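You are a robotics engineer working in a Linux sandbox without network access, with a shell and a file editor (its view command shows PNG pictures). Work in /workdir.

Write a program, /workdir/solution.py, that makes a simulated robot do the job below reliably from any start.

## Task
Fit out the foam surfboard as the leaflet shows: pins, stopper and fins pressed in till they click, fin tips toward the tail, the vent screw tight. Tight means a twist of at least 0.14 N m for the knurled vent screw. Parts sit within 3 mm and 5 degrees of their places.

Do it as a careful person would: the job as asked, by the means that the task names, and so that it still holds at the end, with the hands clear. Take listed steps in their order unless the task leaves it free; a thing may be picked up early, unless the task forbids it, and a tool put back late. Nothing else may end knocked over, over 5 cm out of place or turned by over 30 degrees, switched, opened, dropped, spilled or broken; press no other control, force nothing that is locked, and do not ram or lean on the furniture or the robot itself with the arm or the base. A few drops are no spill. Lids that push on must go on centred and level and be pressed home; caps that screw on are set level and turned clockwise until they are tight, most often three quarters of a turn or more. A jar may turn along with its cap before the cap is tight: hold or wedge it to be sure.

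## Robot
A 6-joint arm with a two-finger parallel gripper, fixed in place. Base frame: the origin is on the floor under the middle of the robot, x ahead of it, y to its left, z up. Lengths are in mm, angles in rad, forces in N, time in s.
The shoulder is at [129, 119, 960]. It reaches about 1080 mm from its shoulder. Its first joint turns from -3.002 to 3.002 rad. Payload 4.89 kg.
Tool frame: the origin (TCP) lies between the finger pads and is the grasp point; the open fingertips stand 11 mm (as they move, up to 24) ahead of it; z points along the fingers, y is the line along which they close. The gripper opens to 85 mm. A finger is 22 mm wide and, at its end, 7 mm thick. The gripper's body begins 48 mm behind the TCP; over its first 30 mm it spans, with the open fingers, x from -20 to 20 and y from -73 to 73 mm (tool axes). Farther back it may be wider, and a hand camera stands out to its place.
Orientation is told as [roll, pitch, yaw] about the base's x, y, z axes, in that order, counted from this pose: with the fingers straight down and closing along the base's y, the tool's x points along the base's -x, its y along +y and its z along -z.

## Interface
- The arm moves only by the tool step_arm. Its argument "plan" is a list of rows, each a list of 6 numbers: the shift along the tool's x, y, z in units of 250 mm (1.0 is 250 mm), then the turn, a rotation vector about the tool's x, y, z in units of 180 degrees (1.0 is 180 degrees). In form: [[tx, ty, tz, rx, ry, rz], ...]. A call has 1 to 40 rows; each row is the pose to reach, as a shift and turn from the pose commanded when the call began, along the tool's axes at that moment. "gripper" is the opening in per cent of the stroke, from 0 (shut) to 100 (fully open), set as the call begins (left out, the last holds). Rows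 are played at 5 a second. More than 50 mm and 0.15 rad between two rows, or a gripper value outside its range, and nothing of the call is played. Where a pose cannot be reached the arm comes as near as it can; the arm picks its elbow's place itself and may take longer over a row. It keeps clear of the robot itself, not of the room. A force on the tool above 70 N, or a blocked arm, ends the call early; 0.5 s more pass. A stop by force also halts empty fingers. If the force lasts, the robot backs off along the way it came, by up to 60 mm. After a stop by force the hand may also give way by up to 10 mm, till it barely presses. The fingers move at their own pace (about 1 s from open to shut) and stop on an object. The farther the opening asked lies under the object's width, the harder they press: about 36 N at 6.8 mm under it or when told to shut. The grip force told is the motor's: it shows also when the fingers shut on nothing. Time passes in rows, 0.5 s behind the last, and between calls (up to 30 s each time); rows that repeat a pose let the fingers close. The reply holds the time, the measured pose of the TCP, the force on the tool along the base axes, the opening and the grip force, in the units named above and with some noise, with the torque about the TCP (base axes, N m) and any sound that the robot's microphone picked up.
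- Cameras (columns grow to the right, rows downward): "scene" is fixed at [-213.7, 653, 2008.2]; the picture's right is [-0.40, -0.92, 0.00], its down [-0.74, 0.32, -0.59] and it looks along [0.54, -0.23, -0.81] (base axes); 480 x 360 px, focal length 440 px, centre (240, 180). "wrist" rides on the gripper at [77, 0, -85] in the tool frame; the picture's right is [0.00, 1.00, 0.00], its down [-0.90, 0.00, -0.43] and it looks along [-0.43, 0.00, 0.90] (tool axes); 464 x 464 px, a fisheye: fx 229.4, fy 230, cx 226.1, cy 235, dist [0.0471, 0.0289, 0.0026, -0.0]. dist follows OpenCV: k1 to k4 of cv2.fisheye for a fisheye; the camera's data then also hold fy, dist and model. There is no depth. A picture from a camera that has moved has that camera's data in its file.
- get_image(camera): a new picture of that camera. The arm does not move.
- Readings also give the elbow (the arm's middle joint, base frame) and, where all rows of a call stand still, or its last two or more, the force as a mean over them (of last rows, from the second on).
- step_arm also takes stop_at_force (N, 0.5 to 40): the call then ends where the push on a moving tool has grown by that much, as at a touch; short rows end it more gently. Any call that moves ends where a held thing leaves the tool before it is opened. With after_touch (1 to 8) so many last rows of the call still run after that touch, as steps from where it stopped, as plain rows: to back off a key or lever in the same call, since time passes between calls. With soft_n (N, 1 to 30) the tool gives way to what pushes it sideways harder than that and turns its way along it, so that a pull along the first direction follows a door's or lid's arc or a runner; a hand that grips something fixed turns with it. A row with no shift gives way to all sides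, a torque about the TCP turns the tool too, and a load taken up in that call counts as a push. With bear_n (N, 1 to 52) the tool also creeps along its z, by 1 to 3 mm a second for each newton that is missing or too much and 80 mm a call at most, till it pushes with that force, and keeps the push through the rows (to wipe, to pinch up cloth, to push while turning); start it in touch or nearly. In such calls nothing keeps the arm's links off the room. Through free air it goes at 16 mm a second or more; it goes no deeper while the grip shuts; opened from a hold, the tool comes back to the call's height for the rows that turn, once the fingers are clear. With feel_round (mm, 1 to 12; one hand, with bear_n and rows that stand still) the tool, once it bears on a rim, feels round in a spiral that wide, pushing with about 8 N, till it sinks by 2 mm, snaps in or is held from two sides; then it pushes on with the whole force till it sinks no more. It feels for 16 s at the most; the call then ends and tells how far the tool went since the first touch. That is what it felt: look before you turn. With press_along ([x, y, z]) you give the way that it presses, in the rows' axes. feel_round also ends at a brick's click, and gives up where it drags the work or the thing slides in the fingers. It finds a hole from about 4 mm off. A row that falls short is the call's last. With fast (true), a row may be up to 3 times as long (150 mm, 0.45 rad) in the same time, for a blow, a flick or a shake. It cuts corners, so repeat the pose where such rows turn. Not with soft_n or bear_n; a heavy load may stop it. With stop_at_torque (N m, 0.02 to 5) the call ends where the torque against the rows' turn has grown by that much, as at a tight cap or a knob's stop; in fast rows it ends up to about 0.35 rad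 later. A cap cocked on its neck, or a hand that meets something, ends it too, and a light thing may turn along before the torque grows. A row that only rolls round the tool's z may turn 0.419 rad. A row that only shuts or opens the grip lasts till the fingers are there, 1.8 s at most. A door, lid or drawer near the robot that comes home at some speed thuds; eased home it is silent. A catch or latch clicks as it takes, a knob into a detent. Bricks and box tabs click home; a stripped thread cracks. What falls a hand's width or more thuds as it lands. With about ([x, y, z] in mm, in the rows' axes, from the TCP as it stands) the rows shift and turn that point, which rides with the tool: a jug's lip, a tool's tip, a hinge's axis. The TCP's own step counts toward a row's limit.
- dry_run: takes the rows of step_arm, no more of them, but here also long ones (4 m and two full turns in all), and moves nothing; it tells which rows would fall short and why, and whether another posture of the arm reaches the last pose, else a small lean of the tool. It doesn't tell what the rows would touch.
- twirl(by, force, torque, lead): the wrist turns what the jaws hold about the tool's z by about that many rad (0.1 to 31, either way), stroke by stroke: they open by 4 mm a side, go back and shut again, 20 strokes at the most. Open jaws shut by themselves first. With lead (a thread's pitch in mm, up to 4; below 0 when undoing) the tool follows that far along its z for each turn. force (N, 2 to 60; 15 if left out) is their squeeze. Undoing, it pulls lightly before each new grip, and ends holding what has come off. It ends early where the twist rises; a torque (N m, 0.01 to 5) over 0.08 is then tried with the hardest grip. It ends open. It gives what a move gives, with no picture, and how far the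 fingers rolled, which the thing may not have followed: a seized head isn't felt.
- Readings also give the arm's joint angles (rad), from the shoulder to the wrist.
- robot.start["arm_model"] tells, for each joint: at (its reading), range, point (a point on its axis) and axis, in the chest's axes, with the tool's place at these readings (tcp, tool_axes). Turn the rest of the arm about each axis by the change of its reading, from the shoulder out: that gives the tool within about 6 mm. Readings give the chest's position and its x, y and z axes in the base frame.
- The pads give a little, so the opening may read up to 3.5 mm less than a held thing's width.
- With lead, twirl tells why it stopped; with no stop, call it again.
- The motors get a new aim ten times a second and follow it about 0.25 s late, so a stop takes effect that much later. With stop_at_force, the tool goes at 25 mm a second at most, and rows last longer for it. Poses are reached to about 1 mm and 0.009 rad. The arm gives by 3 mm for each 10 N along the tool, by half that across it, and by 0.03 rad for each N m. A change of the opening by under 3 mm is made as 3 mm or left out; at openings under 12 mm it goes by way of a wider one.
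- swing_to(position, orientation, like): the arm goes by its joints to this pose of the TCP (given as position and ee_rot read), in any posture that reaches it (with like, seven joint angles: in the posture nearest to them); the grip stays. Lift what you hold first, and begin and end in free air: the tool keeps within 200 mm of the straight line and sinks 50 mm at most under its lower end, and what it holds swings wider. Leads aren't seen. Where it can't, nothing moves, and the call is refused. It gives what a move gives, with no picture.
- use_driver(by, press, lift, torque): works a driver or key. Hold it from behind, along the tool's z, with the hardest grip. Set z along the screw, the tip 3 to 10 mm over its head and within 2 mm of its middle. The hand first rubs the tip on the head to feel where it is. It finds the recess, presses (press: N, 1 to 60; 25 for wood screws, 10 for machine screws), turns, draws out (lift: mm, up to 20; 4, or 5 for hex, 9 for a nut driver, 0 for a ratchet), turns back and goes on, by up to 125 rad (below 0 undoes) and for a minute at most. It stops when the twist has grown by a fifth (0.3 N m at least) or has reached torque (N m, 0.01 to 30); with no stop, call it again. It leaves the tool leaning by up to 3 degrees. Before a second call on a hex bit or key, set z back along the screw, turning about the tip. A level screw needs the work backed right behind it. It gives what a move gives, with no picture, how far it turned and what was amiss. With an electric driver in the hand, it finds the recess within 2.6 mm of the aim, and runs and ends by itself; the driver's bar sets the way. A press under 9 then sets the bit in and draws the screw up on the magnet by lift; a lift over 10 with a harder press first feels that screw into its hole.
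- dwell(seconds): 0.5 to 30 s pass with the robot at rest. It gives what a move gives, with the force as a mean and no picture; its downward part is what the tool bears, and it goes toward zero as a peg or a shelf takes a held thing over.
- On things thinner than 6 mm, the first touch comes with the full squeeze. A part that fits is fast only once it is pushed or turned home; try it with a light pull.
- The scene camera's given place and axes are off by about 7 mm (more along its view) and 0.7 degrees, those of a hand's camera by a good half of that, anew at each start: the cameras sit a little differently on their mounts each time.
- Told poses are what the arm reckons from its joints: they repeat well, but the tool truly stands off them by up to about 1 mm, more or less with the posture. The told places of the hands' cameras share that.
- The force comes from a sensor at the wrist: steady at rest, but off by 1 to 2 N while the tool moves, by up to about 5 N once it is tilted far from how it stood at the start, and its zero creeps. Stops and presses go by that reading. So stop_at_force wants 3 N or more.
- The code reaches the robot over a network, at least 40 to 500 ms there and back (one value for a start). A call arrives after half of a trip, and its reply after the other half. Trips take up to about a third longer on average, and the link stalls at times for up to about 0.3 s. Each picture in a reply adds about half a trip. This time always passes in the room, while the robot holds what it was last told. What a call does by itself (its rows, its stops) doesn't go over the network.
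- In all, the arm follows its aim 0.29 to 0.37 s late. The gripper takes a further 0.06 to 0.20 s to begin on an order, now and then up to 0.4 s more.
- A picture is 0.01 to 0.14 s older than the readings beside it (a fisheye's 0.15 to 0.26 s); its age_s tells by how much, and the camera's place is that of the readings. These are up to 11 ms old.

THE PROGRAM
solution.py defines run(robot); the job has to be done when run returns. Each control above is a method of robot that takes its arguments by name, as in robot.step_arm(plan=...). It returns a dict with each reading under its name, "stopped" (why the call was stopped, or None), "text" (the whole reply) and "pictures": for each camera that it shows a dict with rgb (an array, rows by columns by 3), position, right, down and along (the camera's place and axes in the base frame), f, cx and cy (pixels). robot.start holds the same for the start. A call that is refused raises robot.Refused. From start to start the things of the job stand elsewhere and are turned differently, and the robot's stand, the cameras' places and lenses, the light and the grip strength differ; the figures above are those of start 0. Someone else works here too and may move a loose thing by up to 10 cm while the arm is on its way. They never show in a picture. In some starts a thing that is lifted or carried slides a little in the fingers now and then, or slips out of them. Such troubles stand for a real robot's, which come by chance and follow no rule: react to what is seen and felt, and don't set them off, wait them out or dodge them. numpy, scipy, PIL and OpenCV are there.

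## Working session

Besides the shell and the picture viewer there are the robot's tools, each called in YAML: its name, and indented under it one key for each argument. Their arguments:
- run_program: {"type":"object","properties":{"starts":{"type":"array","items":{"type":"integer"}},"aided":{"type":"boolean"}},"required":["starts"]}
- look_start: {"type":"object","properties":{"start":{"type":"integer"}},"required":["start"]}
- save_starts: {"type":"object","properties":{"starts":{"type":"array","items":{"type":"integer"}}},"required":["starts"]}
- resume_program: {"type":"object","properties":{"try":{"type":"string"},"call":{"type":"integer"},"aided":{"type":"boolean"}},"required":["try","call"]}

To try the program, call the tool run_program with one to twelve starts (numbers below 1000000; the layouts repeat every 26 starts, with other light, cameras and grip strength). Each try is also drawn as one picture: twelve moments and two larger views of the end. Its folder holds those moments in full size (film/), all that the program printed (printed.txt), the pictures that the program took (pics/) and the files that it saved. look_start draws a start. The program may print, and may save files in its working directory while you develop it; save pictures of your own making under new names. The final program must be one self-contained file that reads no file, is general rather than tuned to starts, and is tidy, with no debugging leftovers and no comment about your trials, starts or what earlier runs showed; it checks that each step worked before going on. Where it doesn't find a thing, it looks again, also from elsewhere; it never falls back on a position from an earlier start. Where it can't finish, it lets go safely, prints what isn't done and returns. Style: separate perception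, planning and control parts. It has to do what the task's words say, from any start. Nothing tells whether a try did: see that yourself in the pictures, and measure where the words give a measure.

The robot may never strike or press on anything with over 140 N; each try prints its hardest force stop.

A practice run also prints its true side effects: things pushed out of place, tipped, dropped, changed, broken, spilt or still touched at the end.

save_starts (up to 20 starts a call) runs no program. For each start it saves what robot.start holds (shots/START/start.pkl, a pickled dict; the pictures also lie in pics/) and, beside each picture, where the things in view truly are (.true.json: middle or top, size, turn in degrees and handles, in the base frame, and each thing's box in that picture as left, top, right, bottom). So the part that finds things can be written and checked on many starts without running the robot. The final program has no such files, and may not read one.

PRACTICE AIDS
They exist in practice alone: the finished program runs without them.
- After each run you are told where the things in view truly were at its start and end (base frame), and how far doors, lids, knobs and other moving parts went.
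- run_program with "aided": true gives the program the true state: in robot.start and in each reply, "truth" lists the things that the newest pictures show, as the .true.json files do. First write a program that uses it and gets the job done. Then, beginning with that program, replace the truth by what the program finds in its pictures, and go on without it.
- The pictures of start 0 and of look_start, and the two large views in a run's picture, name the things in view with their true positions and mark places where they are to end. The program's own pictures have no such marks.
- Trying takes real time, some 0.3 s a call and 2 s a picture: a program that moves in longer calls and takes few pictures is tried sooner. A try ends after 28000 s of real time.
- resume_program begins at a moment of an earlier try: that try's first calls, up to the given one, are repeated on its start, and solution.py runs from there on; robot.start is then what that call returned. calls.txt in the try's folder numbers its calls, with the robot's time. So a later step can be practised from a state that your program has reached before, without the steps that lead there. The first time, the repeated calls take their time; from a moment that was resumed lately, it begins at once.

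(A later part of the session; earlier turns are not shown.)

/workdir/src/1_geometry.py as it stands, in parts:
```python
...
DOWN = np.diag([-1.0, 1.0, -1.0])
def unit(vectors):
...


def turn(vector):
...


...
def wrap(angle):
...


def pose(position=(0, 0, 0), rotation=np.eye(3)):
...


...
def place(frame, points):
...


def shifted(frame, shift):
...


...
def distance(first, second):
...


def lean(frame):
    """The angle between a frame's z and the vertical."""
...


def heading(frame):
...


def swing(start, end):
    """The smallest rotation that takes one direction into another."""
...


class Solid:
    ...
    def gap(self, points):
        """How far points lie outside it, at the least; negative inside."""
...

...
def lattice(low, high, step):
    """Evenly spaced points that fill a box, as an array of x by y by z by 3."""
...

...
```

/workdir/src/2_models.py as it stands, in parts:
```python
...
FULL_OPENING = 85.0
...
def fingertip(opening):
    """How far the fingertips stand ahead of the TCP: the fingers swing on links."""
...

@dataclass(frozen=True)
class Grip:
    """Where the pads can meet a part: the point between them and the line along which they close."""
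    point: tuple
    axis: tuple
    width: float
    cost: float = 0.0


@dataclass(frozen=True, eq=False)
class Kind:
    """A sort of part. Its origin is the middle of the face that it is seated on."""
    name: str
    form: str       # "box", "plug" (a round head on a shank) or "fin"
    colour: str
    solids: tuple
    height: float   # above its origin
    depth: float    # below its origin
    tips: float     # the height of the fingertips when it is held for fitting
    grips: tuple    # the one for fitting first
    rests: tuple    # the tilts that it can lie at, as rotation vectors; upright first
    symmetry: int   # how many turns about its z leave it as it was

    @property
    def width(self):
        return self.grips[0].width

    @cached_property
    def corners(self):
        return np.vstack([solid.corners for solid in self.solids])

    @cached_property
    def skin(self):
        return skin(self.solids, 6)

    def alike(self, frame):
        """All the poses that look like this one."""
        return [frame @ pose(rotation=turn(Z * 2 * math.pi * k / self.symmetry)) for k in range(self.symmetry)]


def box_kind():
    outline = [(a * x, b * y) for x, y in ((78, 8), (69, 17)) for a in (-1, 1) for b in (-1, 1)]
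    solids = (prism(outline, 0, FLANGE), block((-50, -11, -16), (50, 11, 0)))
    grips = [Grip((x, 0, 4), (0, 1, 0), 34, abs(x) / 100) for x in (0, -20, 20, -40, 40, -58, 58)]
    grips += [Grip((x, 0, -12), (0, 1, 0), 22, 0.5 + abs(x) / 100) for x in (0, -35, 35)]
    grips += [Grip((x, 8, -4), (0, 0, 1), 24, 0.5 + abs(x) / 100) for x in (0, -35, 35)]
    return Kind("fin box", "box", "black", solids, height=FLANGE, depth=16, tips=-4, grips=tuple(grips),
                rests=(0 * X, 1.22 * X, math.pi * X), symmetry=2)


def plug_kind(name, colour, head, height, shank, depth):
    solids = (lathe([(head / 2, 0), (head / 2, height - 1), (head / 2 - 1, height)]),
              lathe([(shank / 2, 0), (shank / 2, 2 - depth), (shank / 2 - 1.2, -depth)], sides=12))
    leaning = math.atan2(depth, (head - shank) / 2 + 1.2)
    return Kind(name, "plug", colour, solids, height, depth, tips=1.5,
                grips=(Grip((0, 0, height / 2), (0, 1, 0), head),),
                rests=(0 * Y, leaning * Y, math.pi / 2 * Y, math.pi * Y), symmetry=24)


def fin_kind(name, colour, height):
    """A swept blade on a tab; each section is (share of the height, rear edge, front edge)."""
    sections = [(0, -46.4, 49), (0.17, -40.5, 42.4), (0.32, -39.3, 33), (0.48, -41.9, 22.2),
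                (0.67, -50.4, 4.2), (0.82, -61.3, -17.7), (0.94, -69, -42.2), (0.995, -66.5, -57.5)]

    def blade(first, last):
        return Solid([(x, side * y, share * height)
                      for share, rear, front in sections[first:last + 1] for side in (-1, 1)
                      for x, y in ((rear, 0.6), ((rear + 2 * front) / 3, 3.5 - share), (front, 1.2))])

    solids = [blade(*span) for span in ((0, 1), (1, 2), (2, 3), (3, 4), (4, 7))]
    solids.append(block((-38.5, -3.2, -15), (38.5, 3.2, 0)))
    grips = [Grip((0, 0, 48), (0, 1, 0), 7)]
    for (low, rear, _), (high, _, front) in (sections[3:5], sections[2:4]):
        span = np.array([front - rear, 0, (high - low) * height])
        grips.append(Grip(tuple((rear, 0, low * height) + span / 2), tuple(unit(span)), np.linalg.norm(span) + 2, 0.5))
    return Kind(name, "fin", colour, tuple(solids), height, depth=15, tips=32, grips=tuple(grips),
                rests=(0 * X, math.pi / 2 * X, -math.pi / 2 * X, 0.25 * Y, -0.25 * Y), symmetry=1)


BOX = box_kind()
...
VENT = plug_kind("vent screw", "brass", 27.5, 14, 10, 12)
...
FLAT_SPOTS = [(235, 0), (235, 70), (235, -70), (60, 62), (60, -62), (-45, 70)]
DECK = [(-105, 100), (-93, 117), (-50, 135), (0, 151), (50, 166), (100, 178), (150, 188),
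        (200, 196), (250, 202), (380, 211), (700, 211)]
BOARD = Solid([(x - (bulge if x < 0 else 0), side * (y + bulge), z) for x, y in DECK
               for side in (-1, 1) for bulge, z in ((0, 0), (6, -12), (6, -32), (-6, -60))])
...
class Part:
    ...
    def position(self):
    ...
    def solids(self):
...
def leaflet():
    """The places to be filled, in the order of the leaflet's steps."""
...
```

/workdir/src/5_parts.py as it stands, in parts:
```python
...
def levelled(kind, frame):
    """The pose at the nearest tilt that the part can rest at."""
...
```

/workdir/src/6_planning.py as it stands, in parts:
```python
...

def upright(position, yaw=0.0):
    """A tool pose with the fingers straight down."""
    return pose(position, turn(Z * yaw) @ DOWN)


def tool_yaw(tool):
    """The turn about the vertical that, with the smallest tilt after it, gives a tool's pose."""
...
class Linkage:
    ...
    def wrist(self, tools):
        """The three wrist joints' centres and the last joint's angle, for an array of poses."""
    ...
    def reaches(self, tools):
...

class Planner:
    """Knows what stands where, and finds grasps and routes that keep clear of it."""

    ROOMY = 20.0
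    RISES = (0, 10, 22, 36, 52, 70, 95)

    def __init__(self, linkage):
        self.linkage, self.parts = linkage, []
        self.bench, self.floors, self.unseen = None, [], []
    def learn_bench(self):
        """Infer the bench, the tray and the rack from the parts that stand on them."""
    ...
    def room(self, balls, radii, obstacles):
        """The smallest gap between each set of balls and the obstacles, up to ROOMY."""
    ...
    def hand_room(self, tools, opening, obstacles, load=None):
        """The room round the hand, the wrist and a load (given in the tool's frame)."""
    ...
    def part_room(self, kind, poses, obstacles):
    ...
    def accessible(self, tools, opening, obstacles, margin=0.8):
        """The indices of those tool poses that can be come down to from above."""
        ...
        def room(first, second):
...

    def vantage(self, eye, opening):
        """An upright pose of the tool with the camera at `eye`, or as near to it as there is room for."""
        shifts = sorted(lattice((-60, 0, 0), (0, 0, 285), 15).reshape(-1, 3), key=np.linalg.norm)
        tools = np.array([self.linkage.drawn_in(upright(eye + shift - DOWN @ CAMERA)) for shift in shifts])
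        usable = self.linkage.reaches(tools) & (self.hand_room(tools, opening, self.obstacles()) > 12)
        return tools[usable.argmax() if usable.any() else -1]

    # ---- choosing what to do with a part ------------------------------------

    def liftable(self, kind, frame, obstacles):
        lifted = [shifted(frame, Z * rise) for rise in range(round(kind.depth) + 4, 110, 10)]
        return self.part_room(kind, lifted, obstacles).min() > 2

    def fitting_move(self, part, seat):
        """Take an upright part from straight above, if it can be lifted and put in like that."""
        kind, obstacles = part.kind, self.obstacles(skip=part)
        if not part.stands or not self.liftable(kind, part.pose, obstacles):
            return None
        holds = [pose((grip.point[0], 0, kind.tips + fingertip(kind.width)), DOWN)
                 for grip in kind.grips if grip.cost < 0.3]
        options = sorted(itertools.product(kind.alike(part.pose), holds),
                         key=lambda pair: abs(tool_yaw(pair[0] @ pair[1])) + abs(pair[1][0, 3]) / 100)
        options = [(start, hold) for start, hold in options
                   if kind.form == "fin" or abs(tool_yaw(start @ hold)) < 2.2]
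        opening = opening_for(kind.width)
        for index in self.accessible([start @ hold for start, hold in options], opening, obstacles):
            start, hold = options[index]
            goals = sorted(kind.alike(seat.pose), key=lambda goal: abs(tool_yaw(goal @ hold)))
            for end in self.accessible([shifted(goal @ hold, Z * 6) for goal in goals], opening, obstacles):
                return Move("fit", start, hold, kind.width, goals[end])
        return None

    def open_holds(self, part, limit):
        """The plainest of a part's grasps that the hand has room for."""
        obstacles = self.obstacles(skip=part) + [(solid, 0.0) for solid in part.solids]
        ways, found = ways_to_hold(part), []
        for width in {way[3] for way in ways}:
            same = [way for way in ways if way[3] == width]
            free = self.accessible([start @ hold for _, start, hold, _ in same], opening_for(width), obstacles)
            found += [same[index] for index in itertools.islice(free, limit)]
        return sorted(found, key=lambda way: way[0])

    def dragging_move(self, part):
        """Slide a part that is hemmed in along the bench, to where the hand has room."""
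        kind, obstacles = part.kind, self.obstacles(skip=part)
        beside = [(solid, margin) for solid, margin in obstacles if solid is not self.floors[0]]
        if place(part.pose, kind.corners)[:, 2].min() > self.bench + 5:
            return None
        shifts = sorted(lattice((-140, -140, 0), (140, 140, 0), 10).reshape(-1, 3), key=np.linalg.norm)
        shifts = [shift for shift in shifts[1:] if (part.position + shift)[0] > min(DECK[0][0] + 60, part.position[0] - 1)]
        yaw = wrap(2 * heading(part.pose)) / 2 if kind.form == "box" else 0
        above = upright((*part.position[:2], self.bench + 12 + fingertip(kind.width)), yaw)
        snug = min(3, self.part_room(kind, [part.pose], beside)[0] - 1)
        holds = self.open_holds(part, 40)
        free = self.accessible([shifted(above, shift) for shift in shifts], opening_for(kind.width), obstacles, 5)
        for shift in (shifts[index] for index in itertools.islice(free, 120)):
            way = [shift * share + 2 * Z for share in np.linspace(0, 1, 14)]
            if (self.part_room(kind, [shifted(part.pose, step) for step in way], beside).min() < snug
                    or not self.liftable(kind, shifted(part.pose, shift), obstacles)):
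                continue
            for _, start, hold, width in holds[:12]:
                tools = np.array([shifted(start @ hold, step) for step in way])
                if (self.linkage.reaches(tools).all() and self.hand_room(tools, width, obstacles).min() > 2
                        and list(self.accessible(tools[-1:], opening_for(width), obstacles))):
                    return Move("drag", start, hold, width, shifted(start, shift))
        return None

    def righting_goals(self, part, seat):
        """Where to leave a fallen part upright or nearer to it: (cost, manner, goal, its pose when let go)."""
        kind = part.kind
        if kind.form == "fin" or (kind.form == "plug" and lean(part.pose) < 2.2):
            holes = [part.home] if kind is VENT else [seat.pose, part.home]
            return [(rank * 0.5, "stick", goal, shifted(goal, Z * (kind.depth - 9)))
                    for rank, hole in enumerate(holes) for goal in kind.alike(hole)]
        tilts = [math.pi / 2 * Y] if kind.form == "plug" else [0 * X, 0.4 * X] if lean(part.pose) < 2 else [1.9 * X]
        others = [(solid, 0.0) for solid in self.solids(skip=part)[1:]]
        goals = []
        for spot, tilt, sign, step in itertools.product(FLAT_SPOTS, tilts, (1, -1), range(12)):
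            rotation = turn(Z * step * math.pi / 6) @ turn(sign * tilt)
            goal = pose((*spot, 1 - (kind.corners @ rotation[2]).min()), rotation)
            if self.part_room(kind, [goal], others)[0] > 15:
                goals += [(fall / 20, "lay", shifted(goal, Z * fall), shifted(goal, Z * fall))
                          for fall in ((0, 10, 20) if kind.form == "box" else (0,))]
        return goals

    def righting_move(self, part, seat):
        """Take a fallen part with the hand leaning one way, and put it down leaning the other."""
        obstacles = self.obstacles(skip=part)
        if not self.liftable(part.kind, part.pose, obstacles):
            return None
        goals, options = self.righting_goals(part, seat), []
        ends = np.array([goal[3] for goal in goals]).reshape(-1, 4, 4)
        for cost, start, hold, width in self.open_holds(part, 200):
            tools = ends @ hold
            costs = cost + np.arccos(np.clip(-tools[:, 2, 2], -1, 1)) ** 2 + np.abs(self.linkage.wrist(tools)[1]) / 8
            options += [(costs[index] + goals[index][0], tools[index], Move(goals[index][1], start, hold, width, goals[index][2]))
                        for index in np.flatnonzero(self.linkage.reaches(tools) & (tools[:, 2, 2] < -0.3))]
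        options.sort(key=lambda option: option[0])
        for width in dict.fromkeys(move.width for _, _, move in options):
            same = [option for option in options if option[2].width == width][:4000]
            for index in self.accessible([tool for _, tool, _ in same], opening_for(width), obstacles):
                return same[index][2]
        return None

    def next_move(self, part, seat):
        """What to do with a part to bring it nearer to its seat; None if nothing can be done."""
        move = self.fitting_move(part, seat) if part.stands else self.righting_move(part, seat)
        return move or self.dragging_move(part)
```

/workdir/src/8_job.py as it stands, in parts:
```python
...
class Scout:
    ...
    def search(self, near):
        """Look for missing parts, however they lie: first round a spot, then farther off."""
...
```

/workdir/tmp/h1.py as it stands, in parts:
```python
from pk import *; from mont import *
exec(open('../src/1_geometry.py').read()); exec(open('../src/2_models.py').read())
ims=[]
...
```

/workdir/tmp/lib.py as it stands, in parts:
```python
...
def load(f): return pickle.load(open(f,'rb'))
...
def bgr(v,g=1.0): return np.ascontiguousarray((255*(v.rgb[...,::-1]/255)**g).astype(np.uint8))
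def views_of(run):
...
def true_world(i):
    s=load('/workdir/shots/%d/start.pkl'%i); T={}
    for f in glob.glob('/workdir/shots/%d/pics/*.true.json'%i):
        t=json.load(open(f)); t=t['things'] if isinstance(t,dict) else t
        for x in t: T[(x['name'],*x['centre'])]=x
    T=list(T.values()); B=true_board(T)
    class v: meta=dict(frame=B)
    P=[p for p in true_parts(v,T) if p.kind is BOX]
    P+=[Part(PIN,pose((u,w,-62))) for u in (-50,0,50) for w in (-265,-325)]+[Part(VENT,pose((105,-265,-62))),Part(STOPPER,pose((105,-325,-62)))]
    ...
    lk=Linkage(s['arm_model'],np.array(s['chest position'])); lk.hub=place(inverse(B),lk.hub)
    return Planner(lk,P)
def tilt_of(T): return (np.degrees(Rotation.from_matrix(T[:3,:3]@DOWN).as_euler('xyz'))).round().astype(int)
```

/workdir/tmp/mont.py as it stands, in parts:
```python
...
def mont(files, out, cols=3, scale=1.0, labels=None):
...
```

```bash
cd /workdir; grep -v "^look" runs/024_start31/log.txt | cut -c1-230 | tail -42 | grep -v "^ #1[3-5]"; grep "check_hold\|touch_down" runs/024_start31/log.txt | grep "^=";  cd runs/024_start31/pics; for i in $(ls *wrist.json | tail -5); do python3 -c "
import json;d=json.load(open('$i'));print('$i',d['position'],d['along'])"; done
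```

```text
 #129 step_arm 4  t 168.1 p [-10.9 268.8  38.3] F [-0.6, -0.5, 0.2] T [0.08, -0.08, 0.0] w 47.6 
= examine q0.88 fin box [-43.4, 198.8, -74.3] h8.6 lean0.0 true-est ([-0.2, 0.7, -0.4], 0)
> take drag tilt [3.0, -19.0] yaw9 -> [3.0, -19.0] yaw9 at [-43.0, 219.0, -74.0] w34
= take fin box [-43.4, 198.8, -74.4] h8.7 lean0.0 true-est ([-0.3, -0.2, -0.3], 0)
= examine q0.90 fin box [-43.3, 219.5, -74.4] h9.3 lean0.0 true-est ([-0.3, 1.1, -0.3], 0)
> take fit tilt [0.0, 0.0] yaw9 -> [0.0, 0.0] yaw-0 at [120.0, -122.0, 0.0] w34
= take fin box [-43.5, 219.7, -74.3] h9.2 lean0.0 true-est ([-0.2, -0.1, -0.4], 0)
 #160 step_arm 6 {'stop_at_force': 15} t 203.4 p [-43.1 219.7 -33. ] F [-0.6, -0.5, -0.1] T [0.08, -0.06, -0.02] w 34.1 
 #161 step_arm 4  t 204.9 p [-42.8 219.5  59.8] F [-1.2, -0.6, -0.4] T [0.09, -0.15, -0.02] w 34.1 
 #162 step_arm 16  t 209.0 p [ 133.3 -120.9   58.6] F [-0.8, -0.5, 0.4] T [0.09, -0.07, -0.01] w 34.1 
 #163 step_arm 1  t 210.0 p [ 131.6 -121.    51. ] F [0.0, -0.2, 0.7] T [0.05, 0.02, 0.0] w 34.1 
= check_hold firm q0.70 [0.5, 0.2, -0.4] [-0.0, -0.1, -0.1] | loose q0.75 [0.5, 0.4, -1.8] [-0.1, -1.5, -0.4] | true-prior ([0.1, 0.6, -0.4], 1)
 #166 step_arm 2  t 212.5 p [ 121.  -121.5   49.5] F [-0.3, -1.0, 0.2] T [0.16, 0.0, 0.01] w 34.1 
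 #167 step_arm 3 {'stop_at_force': 4} t 213.8 p [ 120.9 -121.4   40.7] F [0.0, -0.4, 1.0] T [0.06, 0.02, 0.0] w 34.1 
 #168 step_arm 4 {'stop_at_force': 4} t 215.4 p [ 120.5 -121.7   28.4] F [0.1, 0.3, 0.7] T [-0.01, -0.02, 0.01] w 34.1 
= touch_down [0.0, 0.0, 0.0] depth 8.6 true ([-0.6, 0.7, 1.9], 2)
 #169 step_arm 2 {'stop_at_force': 6} t 216.6 p [ 120.4 -121.7   24.1] F [0.0, -0.1, 0.6] T [0.03, -0.01, 0.0] w 34.1 
 #170 step_arm 1 {'gripper': 55.4} t 217.9 p [ 120.4 -121.7   24.1] F [-0.3, 0.3, 0.7] T [-0.03, -0.01, 0.0] w 47.6 mean force: [-0.17, 0.07, 0.55]
 #171 step_arm 5  t 219.7 p [ 120.1 -121.3   83.8] F [-0.2, 0.0, 0.7] T [0.02, -0.01, -0.02] w 47.6 
 #172 step_arm 2  t 220.8 p [151.9 -52.2  83.4] F [-1.1, -0.4, 0.5] T [0.11, -0.18, 0.01] w 47.6 
 #175 step_arm 4  t 223.9 p [ 121.6 -192.6   83. ] F [-0.4, 0.0, 0.9] T [0.01, -0.02, -0.01] w 47.6 
= sits_right q1.00 [0.2, -0.1, -0.9] [-0.1, 0.1, 0.2] true ([-0.6, 0.6, -0.7], 0)
= check_hold firm q0.72 [-0.2, -1.0, -1.4] [0.0, -0.1, 0.0] | loose q0.71 [-0.2, -0.9, -1.9] [0.2, -0.4, -0.0] | true-prior ([-1.2, 1.0, -1.3], 6)
= touch_down [0.0, 0.0, 0.0] depth 2.0 true ([-0.4, 1.6, 0.3], 6)
= check_hold firm q0.91 [0.3, 0.2, -0.6] [-0.0, -0.2, -0.1] | loose q0.89 [0.4, 0.1, -0.8] [-0.1, -0.3, -0.1] | true-prior ([-0.5, 0.4, -0.3], 0)
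= touch_down [0.0, 0.0, 0.0] depth 8.7 true ([0.2, 1.0, 0.0], 0)
= check_hold firm q0.70 [0.5, 0.2, -0.4] [-0.0, -0.1, -0.1] | loose q0.75 [0.5, 0.4, -1.8] [-0.1, -1.5, -0.4] | true-prior ([0.1, 0.6, -0.4], 1)
= touch_down [0.0, 0.0, 0.0] depth 8.6 true ([-0.6, 0.7, 1.9], 2)
179_wrist.json [602.8, 157.7, 925.1] [0.4306, 0.0014, -0.9025]
183_wrist.json [572.5, 75.6, 884.8] [0.4227, 0.0691, -0.9037]
193_wrist.json [746.9, -252.9, 966.5] [0.4283, 0.0046, -0.9037]
203_wrist.json [766.2, -184.1, 999.0] [0.4325, 0.0044, -0.9017]
206_wrist.json [736.6, -323.6, 999.0] [0.4273, -0.0003, -0.904]
```

```bash
cd /workdir; grep -n "fill centre fin box" -A32 runs/024_start31/log.txt | cut -c1-200 | tail -24; cat > tmp/h2.py <<'E'
from lib import *
V=views_of('024_start31'); H=[v for v in V if 'check_hold' in v.meta['tag']]
mont([cv2.resize(bgr(v,0.6)[130:400,130:330],None,fx=2.2,fy=2.2,interpolation=cv2.INTER_CUBIC) for v in H],'/workdir/tmp/m1.png',3)
E
cd tmp; python3 h2.py
```

```text
51- #67 step_arm 1  t 87.9 p [-30.  293.6 -27.6] F [0.5, 0.0, 0.5] T [0.03, 0.08, 0.0] w 47.3 
52-look 20 take < g < advance < fill
53- #70 step_arm 5 {'stop_at_force': 6} t 91.0 p [-30.6 292.6 -46.8] F [-0.2, 0.1, 0.6] T [0.0, 0.01, 0.02] w 47.3 
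54- #71 step_arm 2 {'stop_at_force': 6} t 92.2 p [-30.9 293.6 -54.7] F [0.0, 0.1, 0.5] T [0.0, 0.02, 0.0] w 47.3 
55- #72 step_arm 1 {'gripper': 0.0} t 93.5 p [-30.9 293.5 -54.5] F [0.0, -0.4, 0.6] T [0.04, 0.03, -0.01] w 34.3 mean force: [0.08, -0.15, 0.53]
56-= take fin box [-31.2, 291.2, -73.9] h-18.4 lean6.0 true-est ([-0.4, 0.4, -0.8], 0)
57- #73 step_arm 6 {'stop_at_force': 15} t 95.5 p [-30.8 293.4 -32.4] F [0.5, -0.1, -0.8] T [0.01, 0.1, -0.02] w 34.3 
58- #74 step_arm 4  t 97.1 p [-30.6 293.   51.1] F [-0.1, 0.3, 0.0] T [-0.03, 0.03, 0.0] w 34.3 
59- #75 step_arm 12  t 100.3 p [11.   0.5 50.8] F [-0.9, 0.3, 0.0] T [-0.04, -0.09, 0.0] w 34.3 
60-look 21 check_hold < g < fit < advance
61-= check_hold firm q0.72 [-0.2, -1.0, -1.4] [0.0, -0.1, 0.0] | loose q0.71 [-0.2, -0.9, -1.9] [0.2, -0.4, -0.0] | true-prior ([-1.2, 1.0, -1.3], 6)
62- #78 step_arm 2  t 102.8 p [ 0.   0.1 48.7] F [0.1, -0.4, 0.5] T [0.08, 0.03, 0.01] w 34.3 
63- #79 step_arm 3 {'stop_at_force': 4} t 104.2 p [-0.2  1.7 41.2] F [-0.3, 0.3, 0.7] T [-0.03, -0.05, 0.02] w 34.3 
64- #80 step_arm 4 {'stop_at_force': 4} t 105.6 p [-0.7  0.9 34.7] F [-0.4, -0.7, 0.3] T [0.02, -0.07, 0.02] w 34.3 stopped in row 4: the force on the tool changed by as much as was asked; 
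65-= touch_down [0.0, 0.0, 0.0] depth 2.0 true ([-0.4, 1.6, 0.3], 6)
66- #81 step_arm 6 {'bear_n': 8} t 107.6 p [-0.9 -0.3 32.2] F [-0.6, -4.2, 2.2] T [-0.05, -0.03, -0.01] w 34.3 mean force: [-1.05, -0.52, 6.51]
67- #82 step_arm 1  t 108.6 p [-1.1 -0.1 32.1] F [-0.2, -4.3, -0.8] T [-0.05, -0.1, 0.1] w 34.3 
68- #83 step_arm 2 {'stop_at_force': 6} t 109.7 p [-0.9 -0.3 25.9] F [1.4, -3.8, 2.6] T [-0.1, 0.0, 0.17] w 34.3 
69- #84 step_arm 1 {'gripper': 55.6} t 111.5 p [-0.9 -0.3 25.9] F [-0.1, 0.0, 1.5] T [0.02, 0.01, 0.0] w 46.8 mean force: [-0.11, -0.06, 1.26]
70- #85 step_arm 5  t 113.3 p [-1.2  1.1 84. ] F [-0.8, -0.1, -0.2] T [0.02, -0.1, -0.02] w 46.8 
71- #86 step_arm 2  t 115.4 p [32.4 68.6 84. ] F [-0.3, 0.1, 1.1] T [0.0, -0.03, 0.01] w 46.8 
72-look 22 peek < close_views < sits_right < g
73- #89 step_arm 4  t 119.1 p [ 32.4 -67.5  84.2] F [-0.4, 0.0, 1.0] T [0.02, -0.04, -0.01] w 46.8 
74- #90 step_arm 1  t 121.0 p [ 32.2 -71.2  84.3] F [-0.6, 0.1, 1.2] T [0.0, -0.04, 0.0] w 46.8 
```

View /workdir/tmp/m1.png

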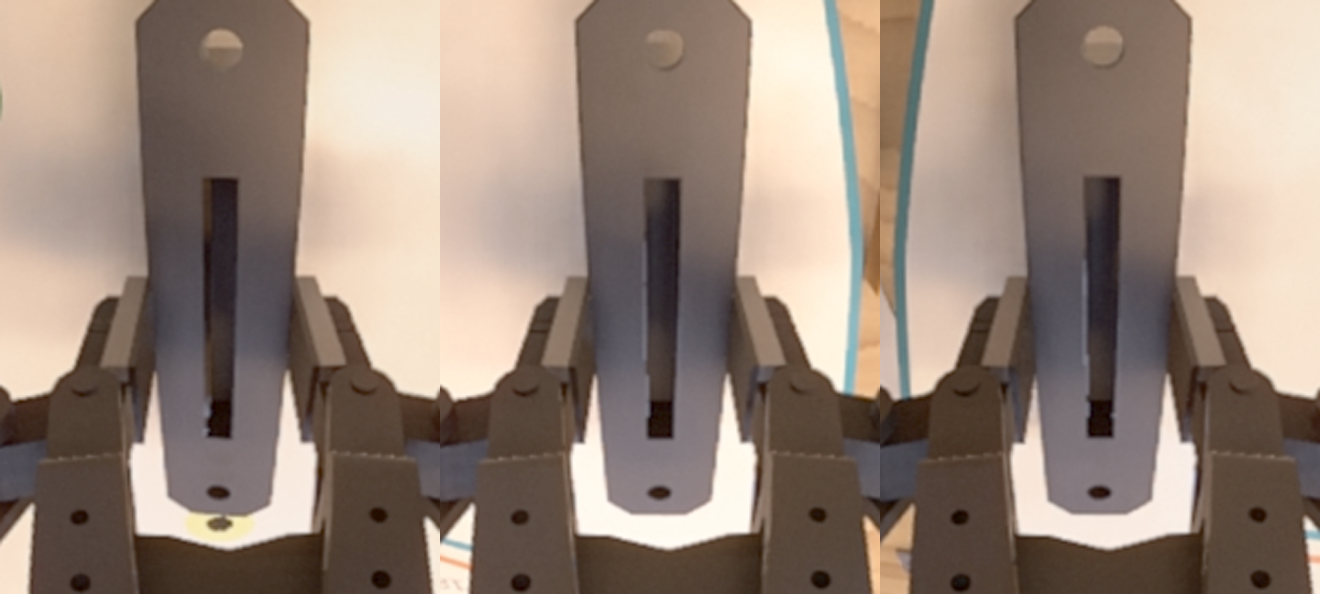

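```bash
cd /workdir
grep -n "fill vent" -A30 runs/021_start4/log.txt | grep -v "^[0-9]*-look" | cut -c1-150 | tail -12; cat > tmp/h2.py <<'E'
from lib import *
V=views_of('021_start4')
L=open('/workdir/runs/021_start4/log.txt').read().split('> fill vent')[1].split('> fill leash')[0]
ids=[int(l.split()[1]) for l in L.split('\n') if l.startswith('look')]
print(ids)
T=[x for i in ids[3:] for x in V[i].meta['truth'] if 'vent' in x['name']]; print(T[-1:] )
mont([bgr(V[i],0.8) for i in ids[3:9]],'/workdir/tmp/m1.png',3)
E
cd tmp; python3 h2.py
```

```text
1161- #1188 step_arm 8  t 1523.1 p [ 104.1 -267.1  173.7] F [-0.4, 0.4, -1.8] T [-0.04, -0.04, -0.01] w 27.2 
1162- #1189 step_arm 9  t 1525.7 p [154.8 -49.9 173.2] F [-0.6, 0.1, -1.0] T [0.0, -0.08, 0.0] w 27.2 
1163-DROP at [155. -50. 173.]
1164- #1190 step_arm 2 {'gripper': 47.3} t 1527.1 p [167.3   0.3 173.9] F [-0.4, -0.1, -0.4] T [0.02, -0.05, 0.01] w 40.0 heard: thud
1165- #1191 step_arm 1 {'gripper': 0.0} t 1528.7 p [167.3   0.2 173.9] F [-0.6, 0.1, -0.5] T [-0.02, -0.08, 0.02] w 0.0 mean force: [-0.5, -0.04, -0.5
1166- #1192 step_arm 1 {'gripper': 15.3} t 1530.2 p [167.3   0.2 173.9] F [-0.7, 0.1, -0.5] T [-0.02, -0.08, 0.02] w 12.8 mean force: [-0.51, -0.03, -
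1167- #1193 step_arm 5  t 1532.0 p [166.1   1.7 232.6] F [-0.6, 0.5, -1.2] T [-0.07, -0.06, 0.03] w 12.8 
1168-> search [167.   0.] ['vent screw']
1169- #1194 step_arm 2  t 1533.4 p [189.6 -66.2 232.3] F [-0.8, 0.9, -1.3] T [-0.14, -0.1, 0.02] w 12.8 
1170- #1195 step_arm 1  t 1534.4 p [203.1 -70.  200.1] F [-1.1, 0.7, -0.9] T [-0.08, -0.15, 0.02] w 12.8 
1172- #1198 step_arm 1  t 1536.9 p [200.4 -69.3 200.2] F [-0.4, 0.1, -0.7] T [-0.02, -0.05, 0.02] w 12.8 
1173- #1199 step_arm 4  t 1538.5 p [223.1  81.5 200. ] F [-1.1, 0.4, -1.0] T [-0.04, -0.14, 0.01] w 12.8 
[230, 231, 232, 233, 234, 235, 236, 237, 238, 239, 240, 241, 242, 243, 244, 245, 246, 247, 248, 249, 250, 251, 252, 253, 254, 255, 256, 257, 258, 259, 260, 261, 262, 263, 264]
[{'name': 'knurled vent screw', 'centre': [1045.0, -444.0, 756.0], 'size': [28.0, 28.0, 26.0], 'yaw': -97.0, 'tilt': 180, 'foot_top_z': [743.0, 769.0]}]
```

View /workdir/tmp/m1.png

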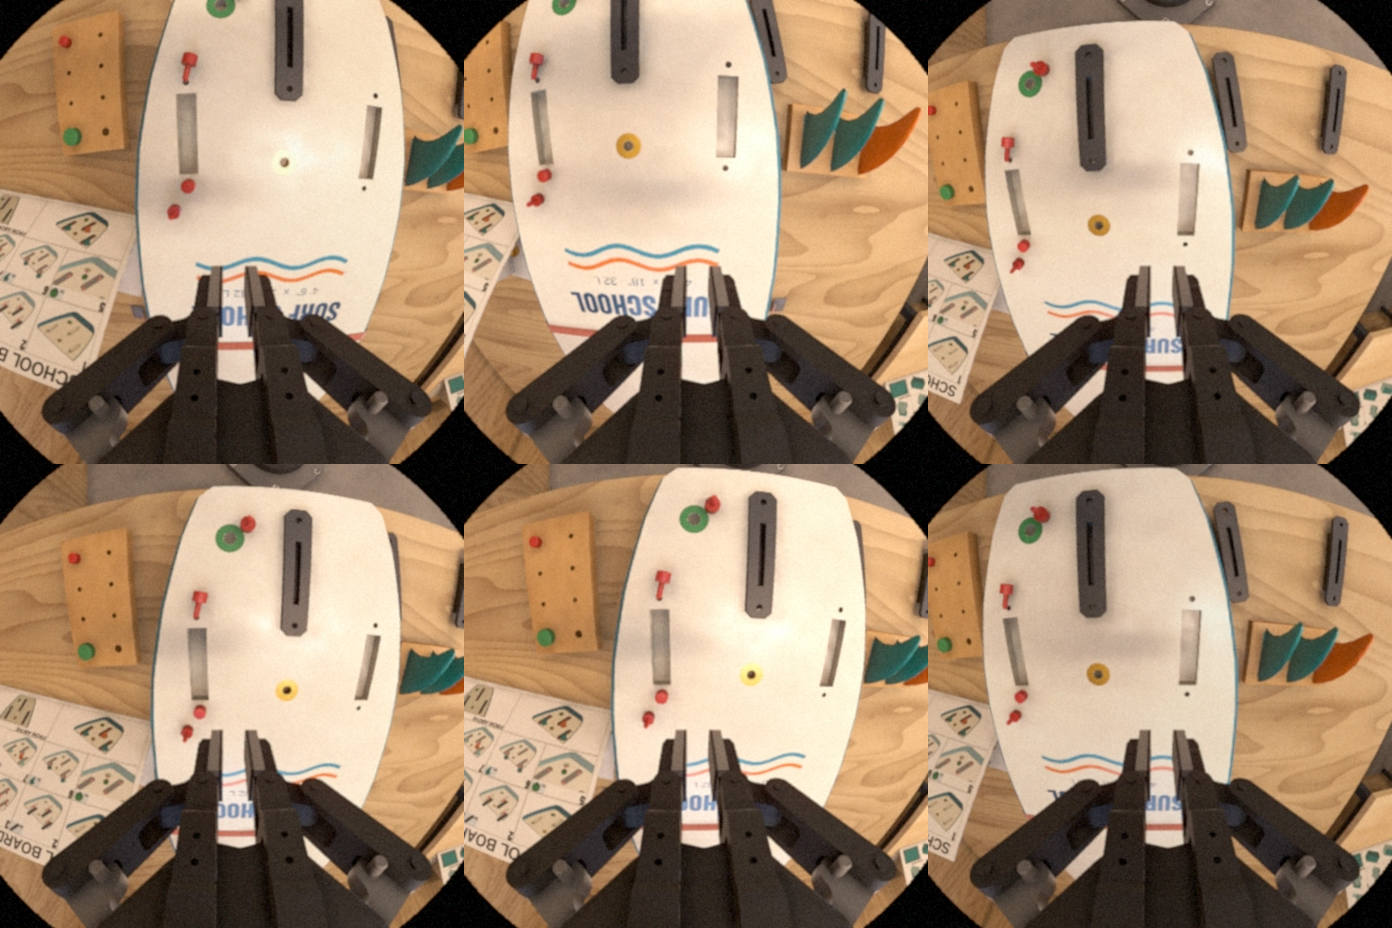

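```bash
cd /workdir; for r in 022_start54 022_start58 022_start66 022_start27; do python3 - $r <<'E'
import sys,re
out=[];name=None;held=False;mx=0
for l in open('/workdir/runs/%s/log.txt'%sys.argv[1]):
    if l.startswith('> fill'): name=''.join(w[0] for w in l.split()[2:])
    if l.startswith('= take'): held=True; mx=-99;n=0
    if held and l.startswith(' #'):
        m=re.search(r'p \[(.*?)\]',l); mx=max(mx,float(m.group(1).split()[2])); n+=1
    if held and (l.startswith('= touch') or l.startswith('= examine')): held=False; out.append('%s:%d/%d'%(name,mx,n))
print(' '.join(out))
E
done; grep -n "fill vent" -A22 runs/021_start4/log.txt | grep -v "^[0-9]*-look" | cut -c1-130 | tail -9
```

```text
cfb:51/7 lfb:84/7 rfb:40/9 rfb:59/7 crp:69/6 cfp:69/6 lrp:78/7 lfp:70/7 rrp:69/6 rfp:70/7 vs:85/7 ls:56/7 rf:110/7 lf:101/6 cf:102/7
cfb:50/6 lfb:83/7 rfb:39/9 rfb:59/7 crp:69/6 cfp:70/6 lrp:77/7 lfp:70/7 rrp:70/6 rfp:70/7 vs:85/7 ls:55/6 rf:109/7 lf:101/6 cf:101/7
cfb:52/7 lfb:83/7 rfb:39/9 rfb:59/7 crp:70/6 cfp:70/6 lrp:78/7 lfp:71/7 rrp:70/6 rfp:70/7 vs:85/7 ls:55/6 rf:110/7 lf:101/6 cf:102/7
cfb:51/6 lfb:84/7 rfb:39/9 rfb:59/7 crp:70/6 cfp:70/6 lrp:78/7 lfp:70/6 rrp:70/7 rfp:201/15 rfp:59/6 vs:200/12 vs:85/7 ls:55/6 rf:109/7 lf:102/7 cf:101/6
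1157- #1185 step_arm 2 {'stop_at_force': 6} t 1517.1 p [ 104.5 -268.   -36.7] F [-0.6, 0.5, -0.9] T [-0.06, -0.08, 0.03] w 40.4 
1158- #1186 step_arm 1 {'gripper': 0.0} t 1518.5 p [ 104.5 -267.9  -36.4] F [-0.7, 0.4, 0.3] T [-0.01, -0.09, 0.0] w 27.2 mean for
1159-= take vent screw [105.5, -264.1, -62.0] h60.0 lean8.8 true-est ([-0.7, -1.2, -1.0], 0)
1160- #1187 step_arm 5 {'stop_at_force': 15} t 1520.3 p [ 104.3 -268.   -18.4] F [-0.5, 0.1, -1.7] T [0.0, -0.05, -0.01] w 27.2 
1161- #1188 step_arm 8  t 1523.1 p [ 104.1 -267.1  173.7] F [-0.4, 0.4, -1.8] T [-0.04, -0.04, -0.01] w 27.2 
1162- #1189 step_arm 9  t 1525.7 p [154.8 -49.9 173.2] F [-0.6, 0.1, -1.0] T [0.0, -0.08, 0.0] w 27.2 
1163-DROP at [155. -50. 173.]
1164- #1190 step_arm 2 {'gripper': 47.3} t 1527.1 p [167.3   0.3 173.9] F [-0.4, -0.1, -0.4] T [0.02, -0.05, 0.01] w 40.0 heard: t
1165- #1191 step_arm 1 {'gripper': 0.0} t 1528.7 p [167.3   0.2 173.9] F [-0.6, 0.1, -0.5] T [-0.02, -0.08, 0.02] w 0.0 mean force
```

```bash
cd /workdir; python3 - <<'E'
import re
p='src/6_planning.py'; s=open(p).read()

# ---- holds as a small class
a=s.index('@dataclass\nclass Move:'); b=s.index('class Planner:')
s=s[:a]+'''@dataclass
class Grasp:
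    """A way to take hold of a part."""
    start: np.ndarray   # the part's pose
    hold: np.ndarray    # the tool's pose in the part's frame
    width: float
    cost: float = 0.0

    @property
    def tool(self):
        return self.start @ self.hold

    @property
    def opening(self):
        return opening_for(self.width)


@dataclass
class Move:
    """A grasp, and the pose to leave the part in."""
    manner: str         # "fit", "stick" (loosely into a hole), "lay" (on the deck) or "drag"
    grasp: Grasp
    goal: np.ndarray


def opening_for(width):
    return min(width + 13, FULL_OPENING)


def grasps_of(part):
    """Every grasp with the jaws closing about level, the plainest first."""
    kind, frame = part.kind, part.pose
    if kind.form == "plug" and abs(frame[2, 2]) < 0.999:
        level = unit(np.cross(Z, frame[:3, 2]))
        frame = pose(frame[:3, 3], np.column_stack([np.cross(level, frame[:3, 2]), level, frame[:3, 2]]))
    rolls = (0, -0.1, 0.1, -0.2, 0.2) if kind.form == "box" and part.stands else (0,)
    angles = list(itertools.product(np.arange(-7, 8) * 0.17, rolls))
    tilts = Rotation.from_euler("YX", angles).as_matrix()
    grasps = []
    for start, grip, sign in itertools.product(kind.alike(frame), kind.grips, (1, -1)):
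        axis, up = sign * unit(np.array(grip.axis, float)), start[2, :3]
        mirrored = sign < 0 and kind.symmetry > 1 and not axis[2]
        steep = abs(axis @ up) > (0.05 if kind.form == "plug" else 0.5)
        if mirrored or steep or np.dot(grip.point, up) < -7.5:
            continue
        down = unit(axis * (axis @ up) - up)
        for (pitch, roll), rotation in zip(angles, np.column_stack([np.cross(axis, down), axis, down]) @ tilts):
            for rank, (side, depth) in enumerate(PAD_SPOTS):
                hold = pose(grip.point + rotation @ (side, 0, depth - fingertip(grip.width)), rotation)
                cost = grip.cost + pitch ** 2 + 3 * abs(roll) + rank / 20 + abs(tool_yaw(start @ hold)) / 8
                grasps.append(Grasp(start, hold, grip.width, cost))
    return sorted(grasps, key=lambda grasp: grasp.cost)


'''+s[b:]

a=s.index('    # ---- choosing what to do with a part')
s=s[:a]+'''    # ---- choosing what to do with a part ------------------------------------

    def liftable(self, kind, frame, obstacles):
        lifted = [shifted(frame, Z * rise) for rise in range(round(kind.depth) + 4, 110, 10)]
        return self.part_room(kind, lifted, obstacles).min() > 2

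    def open_grasps(self, part, grasps):
        """Those of the grasps that the hand has room for, width by width."""
        obstacles = self.obstacles(skip=part) + [(solid, 0.0) for solid in part.solids]
        for width in dict.fromkeys(grasp.width for grasp in grasps):
            same = [grasp for grasp in grasps if grasp.width == width]
            for index in self.accessible([grasp.tool for grasp in same], opening_for(width), obstacles):
                yield same[index]

    def fitting_move(self, part, seat):
        """Take an upright part from straight above, if it can be lifted and put in like that."""
        kind, obstacles = part.kind, self.obstacles(skip=part)
        if not part.stands or not self.liftable(kind, part.pose, obstacles):
            return None
        holds = [pose((grip.point[0], 0, kind.tips + fingertip(kind.width)), DOWN)
                 for grip in kind.grips if grip.cost < 0.3]
        grasps = [Grasp(start, hold, kind.width) for start in kind.alike(part.pose) for hold in holds
                  if kind.form == "fin" or abs(tool_yaw(start @ hold)) < 2.2]
        grasps.sort(key=lambda grasp: abs(tool_yaw(grasp.tool)) + abs(grasp.hold[0, 3]) / 100)
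        for grasp in self.open_grasps(part, grasps):
            goals = sorted(kind.alike(seat.pose), key=lambda goal: abs(tool_yaw(goal @ grasp.hold)))
            tools = [shifted(goal @ grasp.hold, Z * 6) for goal in goals]
            for index in self.accessible(tools, grasp.opening, obstacles):
                return Move("fit", grasp, goals[index])
        return None

    def dragging_move(self, part):
        """Slide a part that is hemmed in along the bench, to where the hand has room."""
        kind, obstacles = part.kind, self.obstacles(skip=part)
        beside = [(solid, margin) for solid, margin in obstacles if solid is not self.floors[0]]
        if place(part.pose, kind.corners)[:, 2].min() > self.bench + 5:
            return None
        grasps = list(itertools.islice(self.open_grasps(part, grasps_of(part)), 20))
        rearmost = min(DECK[0][0] + 60, part.position[0] - 1)
        shifts = sorted(lattice((-140, -140, 0), (140, 140, 0), 10).reshape(-1, 3), key=np.linalg.norm)
        shifts = [shift for shift in shifts[1:] if part.position[0] + shift[0] > rearmost]
        yaw = wrap(2 * heading(part.pose)) / 2 if kind.form == "box" else 0
        above = upright((*part.middle[:2], self.bench + 12 + fingertip(kind.width)), yaw)
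        snug = min(3, self.part_room(kind, [part.pose], beside)[0] - 1)
        free = self.accessible([shifted(above, shift) for shift in shifts], opening_for(kind.width), obstacles, 5)
        for shift in (shifts[index] for index in itertools.islice(free, 200)):
            way = [shift * share + 2 * Z for share in np.linspace(0, 1, 14)]
            if (self.part_room(kind, [shifted(part.pose, step) for step in way], beside).min() < snug
                    or not self.liftable(kind, shifted(part.pose, shift), obstacles)):
                continue
            for grasp in grasps:
                tools = np.array([shifted(grasp.tool, step) for step in way])
                if (self.linkage.reaches(tools).all() and self.hand_room(tools, grasp.width, obstacles).min() > 1
                        and list(self.accessible(tools[-1:], grasp.opening, obstacles))):
                    return Move("drag", grasp, shifted(grasp.start, shift))
        return None

    def turning_move(self, part, manner, goals, height=0.0):
        """Take a part with the hand leaning one way, and let it go at a goal leaning the other."""
        obstacles, grasps = self.obstacles(skip=part), grasps_of(part)
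        if not goals or not grasps or not self.liftable(part.kind, part.pose, obstacles):
            return None
        ends = np.array([shifted(goal, Z * height) for goal in goals])

        def slants(grasp):
            return np.arccos(np.clip(-ends[:, 2, :3] @ grasp.hold[:3, 2], -1, 1))

        grasps = [grasp for grasp in grasps if slants(grasp).min() < STEEPEST]
        grasps.sort(key=lambda grasp: grasp.cost + slants(grasp).min() ** 2)
        for grasp in self.open_grasps(part, grasps):
            tools, slant = ends @ grasp.hold, slants(grasp)
            order = np.argsort(slant ** 2 + np.abs(self.linkage.wrist(tools)[1]) / 8)
            order = order[slant[order] < STEEPEST]
            for index in self.accessible(tools[order], grasp.opening, obstacles):
                return Move(manner, grasp, goals[order[index]])
        return None

    def sticking_move(self, part, seat):
        """Stand a fallen plug or fin loosely in its seat, or in the holder that it came from."""
        kind = part.kind
        holes = [] if kind is BOX else [part.home] if kind is VENT else [seat.pose, part.home]
        moves = (self.turning_move(part, "stick", kind.alike(hole), kind.depth - 9) for hole in holes)
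        return next(filter(None, moves), None)

    def laying_move(self, part):
        """Put a part down on a clear spot of the deck, as near to upright as it can be turned."""
        kind = part.kind
        others = [(solid, 0.0) for solid in self.solids(skip=part)[1:]]
        for tilt, fall in kind.lays:
            goals = []
            for spot, sign, step in itertools.product(FLAT_SPOTS, (1, -1), range(12)):
                rotation = turn(Z * step * math.pi / 6) @ turn(sign * tilt)
                middle = rotation @ Z * kind.height / 2
                goals.append(pose((*(spot - middle[:2]), fall - (kind.corners @ rotation[2]).min()), rotation))
            clear = self.part_room(kind, [shifted(goal, -Z * fall) for goal in goals], others) > 15
            move = self.turning_move(part, "lay", list(itertools.compress(goals, clear)))
            if move:
                return move
        return None

    def next_move(self, part, seat):
        """What to do with a part to bring it nearer to its seat; None if nothing can be done."""
        if part.stands:
            return (self.fitting_move(part, seat) or self.dragging_move(part)
                    or self.sticking_move(part, seat) or self.laying_move(part))
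        return self.sticking_move(part, seat) or self.laying_move(part) or self.dragging_move(part)


'''
s=s.replace('''def upright(position''','''STEEPEST = 1.27     # how far the tool may lean from the vertical
# Where on the pads a part may be held: how far to the side, and how far from their tips.
PAD_SPOTS = [(0, 8), (0, 5), (-6, 8), (6, 8), (-6, 4), (6, 4), (-9, 9), (9, 9), (0, 3),
             (-9, 3), (9, 3), (-6, 1), (6, 1)]


def upright(position''',1)
open(p,'w').write(s)

p='src/2_models.py'; s=open(p).read()
s=s.replace('''    symmetry: int   #''','''    lays: tuple     # the tilts and heights to let it go at on the deck; the most upright first
    symmetry: int   #''')
s=s.replace('''rests=(0 * X, 1.22 * X, math.pi * X), symmetry=2)''','''rests=(0 * X, 1.22 * X, math.pi * X), symmetry=2,
                lays=((0 * X, 1), (0.4 * X, 10), (0.4 * X, 20), (1.22 * X, 1), (1.9 * X, 10), (1.9 * X, 20),
                      (math.pi * X, 1)))''')
s=s.replace('''math.pi * Y), symmetry=24)''','''math.pi * Y), symmetry=24,
                lays=((math.pi / 2 * Y, 1), (math.pi * Y, 1)))''')
s=s.replace('''0.25 * Y, -0.25 * Y), symmetry=1)''','''0.25 * Y, -0.25 * Y), symmetry=1,
                lays=((math.pi / 2 * X, 2),))''')
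open(p,'w').write(s)

p='tmp/lib.py'; s=open(p).read()
s=s.replace("    return Planner(lk,P)","    pl=Planner(lk); pl.parts=P; pl.learn_bench(); return pl")
open(p,'w').write(s)
E
cat > tmp/mc.py <<'E'
from lib import *
def scene(rng,layout,step):
    pl=true_world(layout); seats=leaflet()
    for i,seat in enumerate(seats[:step+1]):
        c=[p for p in pl.parts if p.kind is seat.kind and p not in [s.part for s in seats]]
        p=min(c,key=lambda p:distance(p.pose,seat.pose))
        if i<step: p.pose=seat.pose; seat.part=p
    k=p.kind; a=p.position.copy(); b=seat.pose[:3,3]
    for _ in range(200):
        sh=min(1,rng.uniform(0.05,1.25)); xy=(a+(b-a)*sh)[:2]+rng.normal(0,35 if k.form=='plug' else 25,2)
        if k.form=='plug': rest=k.rests[rng.choice([2,2,3])]; yaw=rng.uniform(-np.pi,np.pi)
        elif k.form=='fin': rest=k.rests[rng.choice([1,2])]; yaw=rng.normal(0,0.5)
        else: rest=k.rests[rng.choice([0,1,2])]; yaw=rng.normal(0,0.4)+np.pi*rng.integers(2)
        R=turn(Z*yaw)@turn(rest); mid=np.r_[xy,0]+R@Z*k.height/2
        top=0 if BOARD.gap(np.r_[mid[:2],-1])<0 else pl.bench
        for f in pl.floors[1:]:
            lo,hi=f.bounds
            if top and (mid[:2]>lo[:2]).all() and (mid[:2]<hi[:2]).all(): top=hi[2]
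        p.pose=pose((*xy,top-(k.corners@R[2]).min()),R)
        if xy[0]>-125 and pl.part_room(k,[p.pose],[(s,0) for s,_ in pl.obstacles(skip=p)])[0]>-0.3: return pl,p,seat
def settle(k,goal):
    T=levelled(k,goal) if k.form!='box' else goal@pose(rotation=swing(turn(X*np.sign(goal[2,1])*(0 if lean(goal)<.6 else 1.22 if lean(goal)<2 else np.pi))[2],goal[2,:3]))
    T[2,3]-=place(T,k.corners)[:,2].min(); return T
def chain(pl,p,seat):
    out=[]
    for _ in range(5):
        m=pl.next_move(p,seat)
        if m is None: return False,out+['NONE']
        out.append('%s(%d>%d)'%(m.manner,np.degrees(np.arccos(-m.grasp.tool[2,2])),np.degrees(np.arccos(-(m.goal@m.grasp.hold)[2,2]))))
        if m.manner=='fit': return True,out
        p.pose=settle(p.kind,m.goal) if m.manner=='lay' else shifted(m.goal,Z*(p.kind.depth-12)) if m.manner=='stick' else m.goal
    return False,out
if __name__=='__main__':
    steps=eval(sys.argv[1]); seeds=eval(sys.argv[2]); good=0
    for seed in seeds:
        rng=np.random.default_rng(seed); lay=int(rng.integers(26)); step=int(rng.choice(steps))
        pl,p,seat=scene(rng,lay,step); d='%d L%d %s %s lean%d ax%d'%(seed,lay,seat.name,p.position.round().astype(int).tolist(),np.degrees(lean(p.pose)),np.degrees(math.atan2(p.pose[1,2],p.pose[0,2])))
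        t=time.time(); ok,out=chain(pl,p,seat); good+=ok
        if not ok or len(sys.argv)>3: print(d,ok,' '.join(out),'%.0fs'%(time.time()-t),flush=True)
    print('good',good,'of',len(seeds))
E
cd tmp; export OMP_NUM_THREADS=1 OPENBLAS_NUM_THREADS=1; (timeout 500 python3 mc.py "[3,4,5,6,7,8]" "range(16)" v > a.txt 2>&1 & timeout 500 python3 mc.py "[9,10]" "range(16)" v > b.txt 2>&1; wait); cat a.txt b.txt
```

```text
0 L22 left front pin [122, -154, 9] lean89 ax148 False NONE 0s
1 L12 left front pin [196, 76, 9] lean89 ax-27 True lay(0>0) stick(38>51) fit(0>0) 0s
2 L21 centre front pin [41, -242, -54] lean89 ax82 True stick(29>60) fit(0>0) 0s
3 L21 centre rear pin [-40, -196, -81] lean89 ax-24 False NONE 1s
4 L18 right front pin [164, -167, 9] lean89 ax-44 True lay(9>9) stick(38>51) fit(0>0) 0s
5 L17 right rear pin [3, -189, -81] lean89 ax179 False NONE 1s
6 L11 left front pin [23, -123, 9] lean89 ax-61 True lay(9>9) stick(38>51) fit(0>0) 0s
7 L24 left front pin [99, -22, 9] lean89 ax43 True stick(48>41) fit(0>0) 0s
8 L18 centre front pin [89, -79, 13] lean180 ax-7 True lay(58>31) stick(38>51) fit(0>0) 4s
9 L10 right front pin [147, -198, -81] lean89 ax173 False NONE 1s
/workdir/tmp/mc.py:29: RuntimeWarning: invalid value encountered in arccos
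  out.append('%s(%d>%d)'%(m.manner,np.degrees(np.arccos(-m.grasp.tool[2,2])),np.degrees(np.arccos(-(m.goal@m.grasp.hold)[2,2]))))
Traceback (most recent call last):
  File "/workdir/tmp/mc.py", line 38, in <module>
    t=time.time(); ok,out=chain(pl,p,seat); good+=ok
                          ~~~~~^^^^^^^^^^^
  File "/workdir/tmp/mc.py", line 29, in chain
    out.append('%s(%d>%d)'%(m.manner,np.degrees(np.arccos(-m.grasp.tool[2,2])),np.degrees(np.arccos(-(m.goal@m.grasp.hold)[2,2]))))
               ~~~~~~~~~~~^~~~~~~~~~~~~~~~~~~~~~~~~~~~~~~~~~~~~~~~~~~~~~~~~~~~~~~~~~~~~~~~~~~~~~~~~~~~~~~~~~~~~~~~~~~~~~~~~~~~~~~~
ValueError: cannot convert float NaN to integer
0 L22 leash stopper [25, -159, 14] lean179 ax156 True lay(48>41) stick(48>41) fit(0>0) 1s
1 L12 leash stopper [-28, -126, 15] lean89 ax-27 True stick(29>60) fit(0>0) 0s
2 L21 vent screw [111, -242, -49] lean89 ax82 True lay(48>48) stick(58>31) fit(0>0) 1s
3 L21 vent screw [136, -196, -76] lean89 ax-24 False NONE 0s
4 L18 leash stopper [-35, -136, 15] lean89 ax15 True stick(48>41) fit(0>0) 0s
5 L17 leash stopper [-49, -65, 14] lean180 ax-41 True lay(48>41) stick(48>41) fit(0>0) 1s
6 L11 leash stopper [32, -103, 14] lean180 ax126 True lay(38>51) stick(48>41) fit(0>0) 1s
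7 L24 leash stopper [-50, -111, 15] lean89 ax134 True stick(48>41) fit(0>0) 0s
8 L18 vent screw [107, -12, 14] lean89 ax-39 True stick(29>60) fit(0>0) 0s
9 L10 leash stopper [-10, -205, -75] lean89 ax149 False NONE 1s
10 L20 leash stopper [34, -242, -48] lean179 ax-131 True lay(38>51) stick(48>41) fit(0>0) 0s
11 L3 vent screw [110, -203, -76] lean89 ax43 False NONE 1s
/workdir/tmp/mc.py:29: RuntimeWarning: invalid value encountered in arccos
  out.append('%s(%d>%d)'%(m.manner,np.degrees(np.arccos(-m.grasp.tool[2,2])),np.degrees(np.arccos(-(m.goal@m.grasp.hold)[2,2]))))
Traceback (most recent call last):
  File "/workdir/tmp/mc.py", line 38, in <module>
    t=time.time(); ok,out=chain(pl,p,seat); good+=ok
                          ~~~~~^^^^^^^^^^^
  File "/workdir/tmp/mc.py", line 29, in chain
    out.append('%s(%d>%d)'%(m.manner,np.degrees(np.arccos(-m.grasp.tool[2,2])),np.degrees(np.arccos(-(m.goal@m.grasp.hold)[2,2]))))
               ~~~~~~~~~~~^~~~~~~~~~~~~~~~~~~~~~~~~~~~~~~~~~~~~~~~~~~~~~~~~~~~~~~~~~~~~~~~~~~~~~~~~~~~~~~~~~~~~~~~~~~~~~~~~~~~~~~~
ValueError: cannot convert float NaN to integer
```

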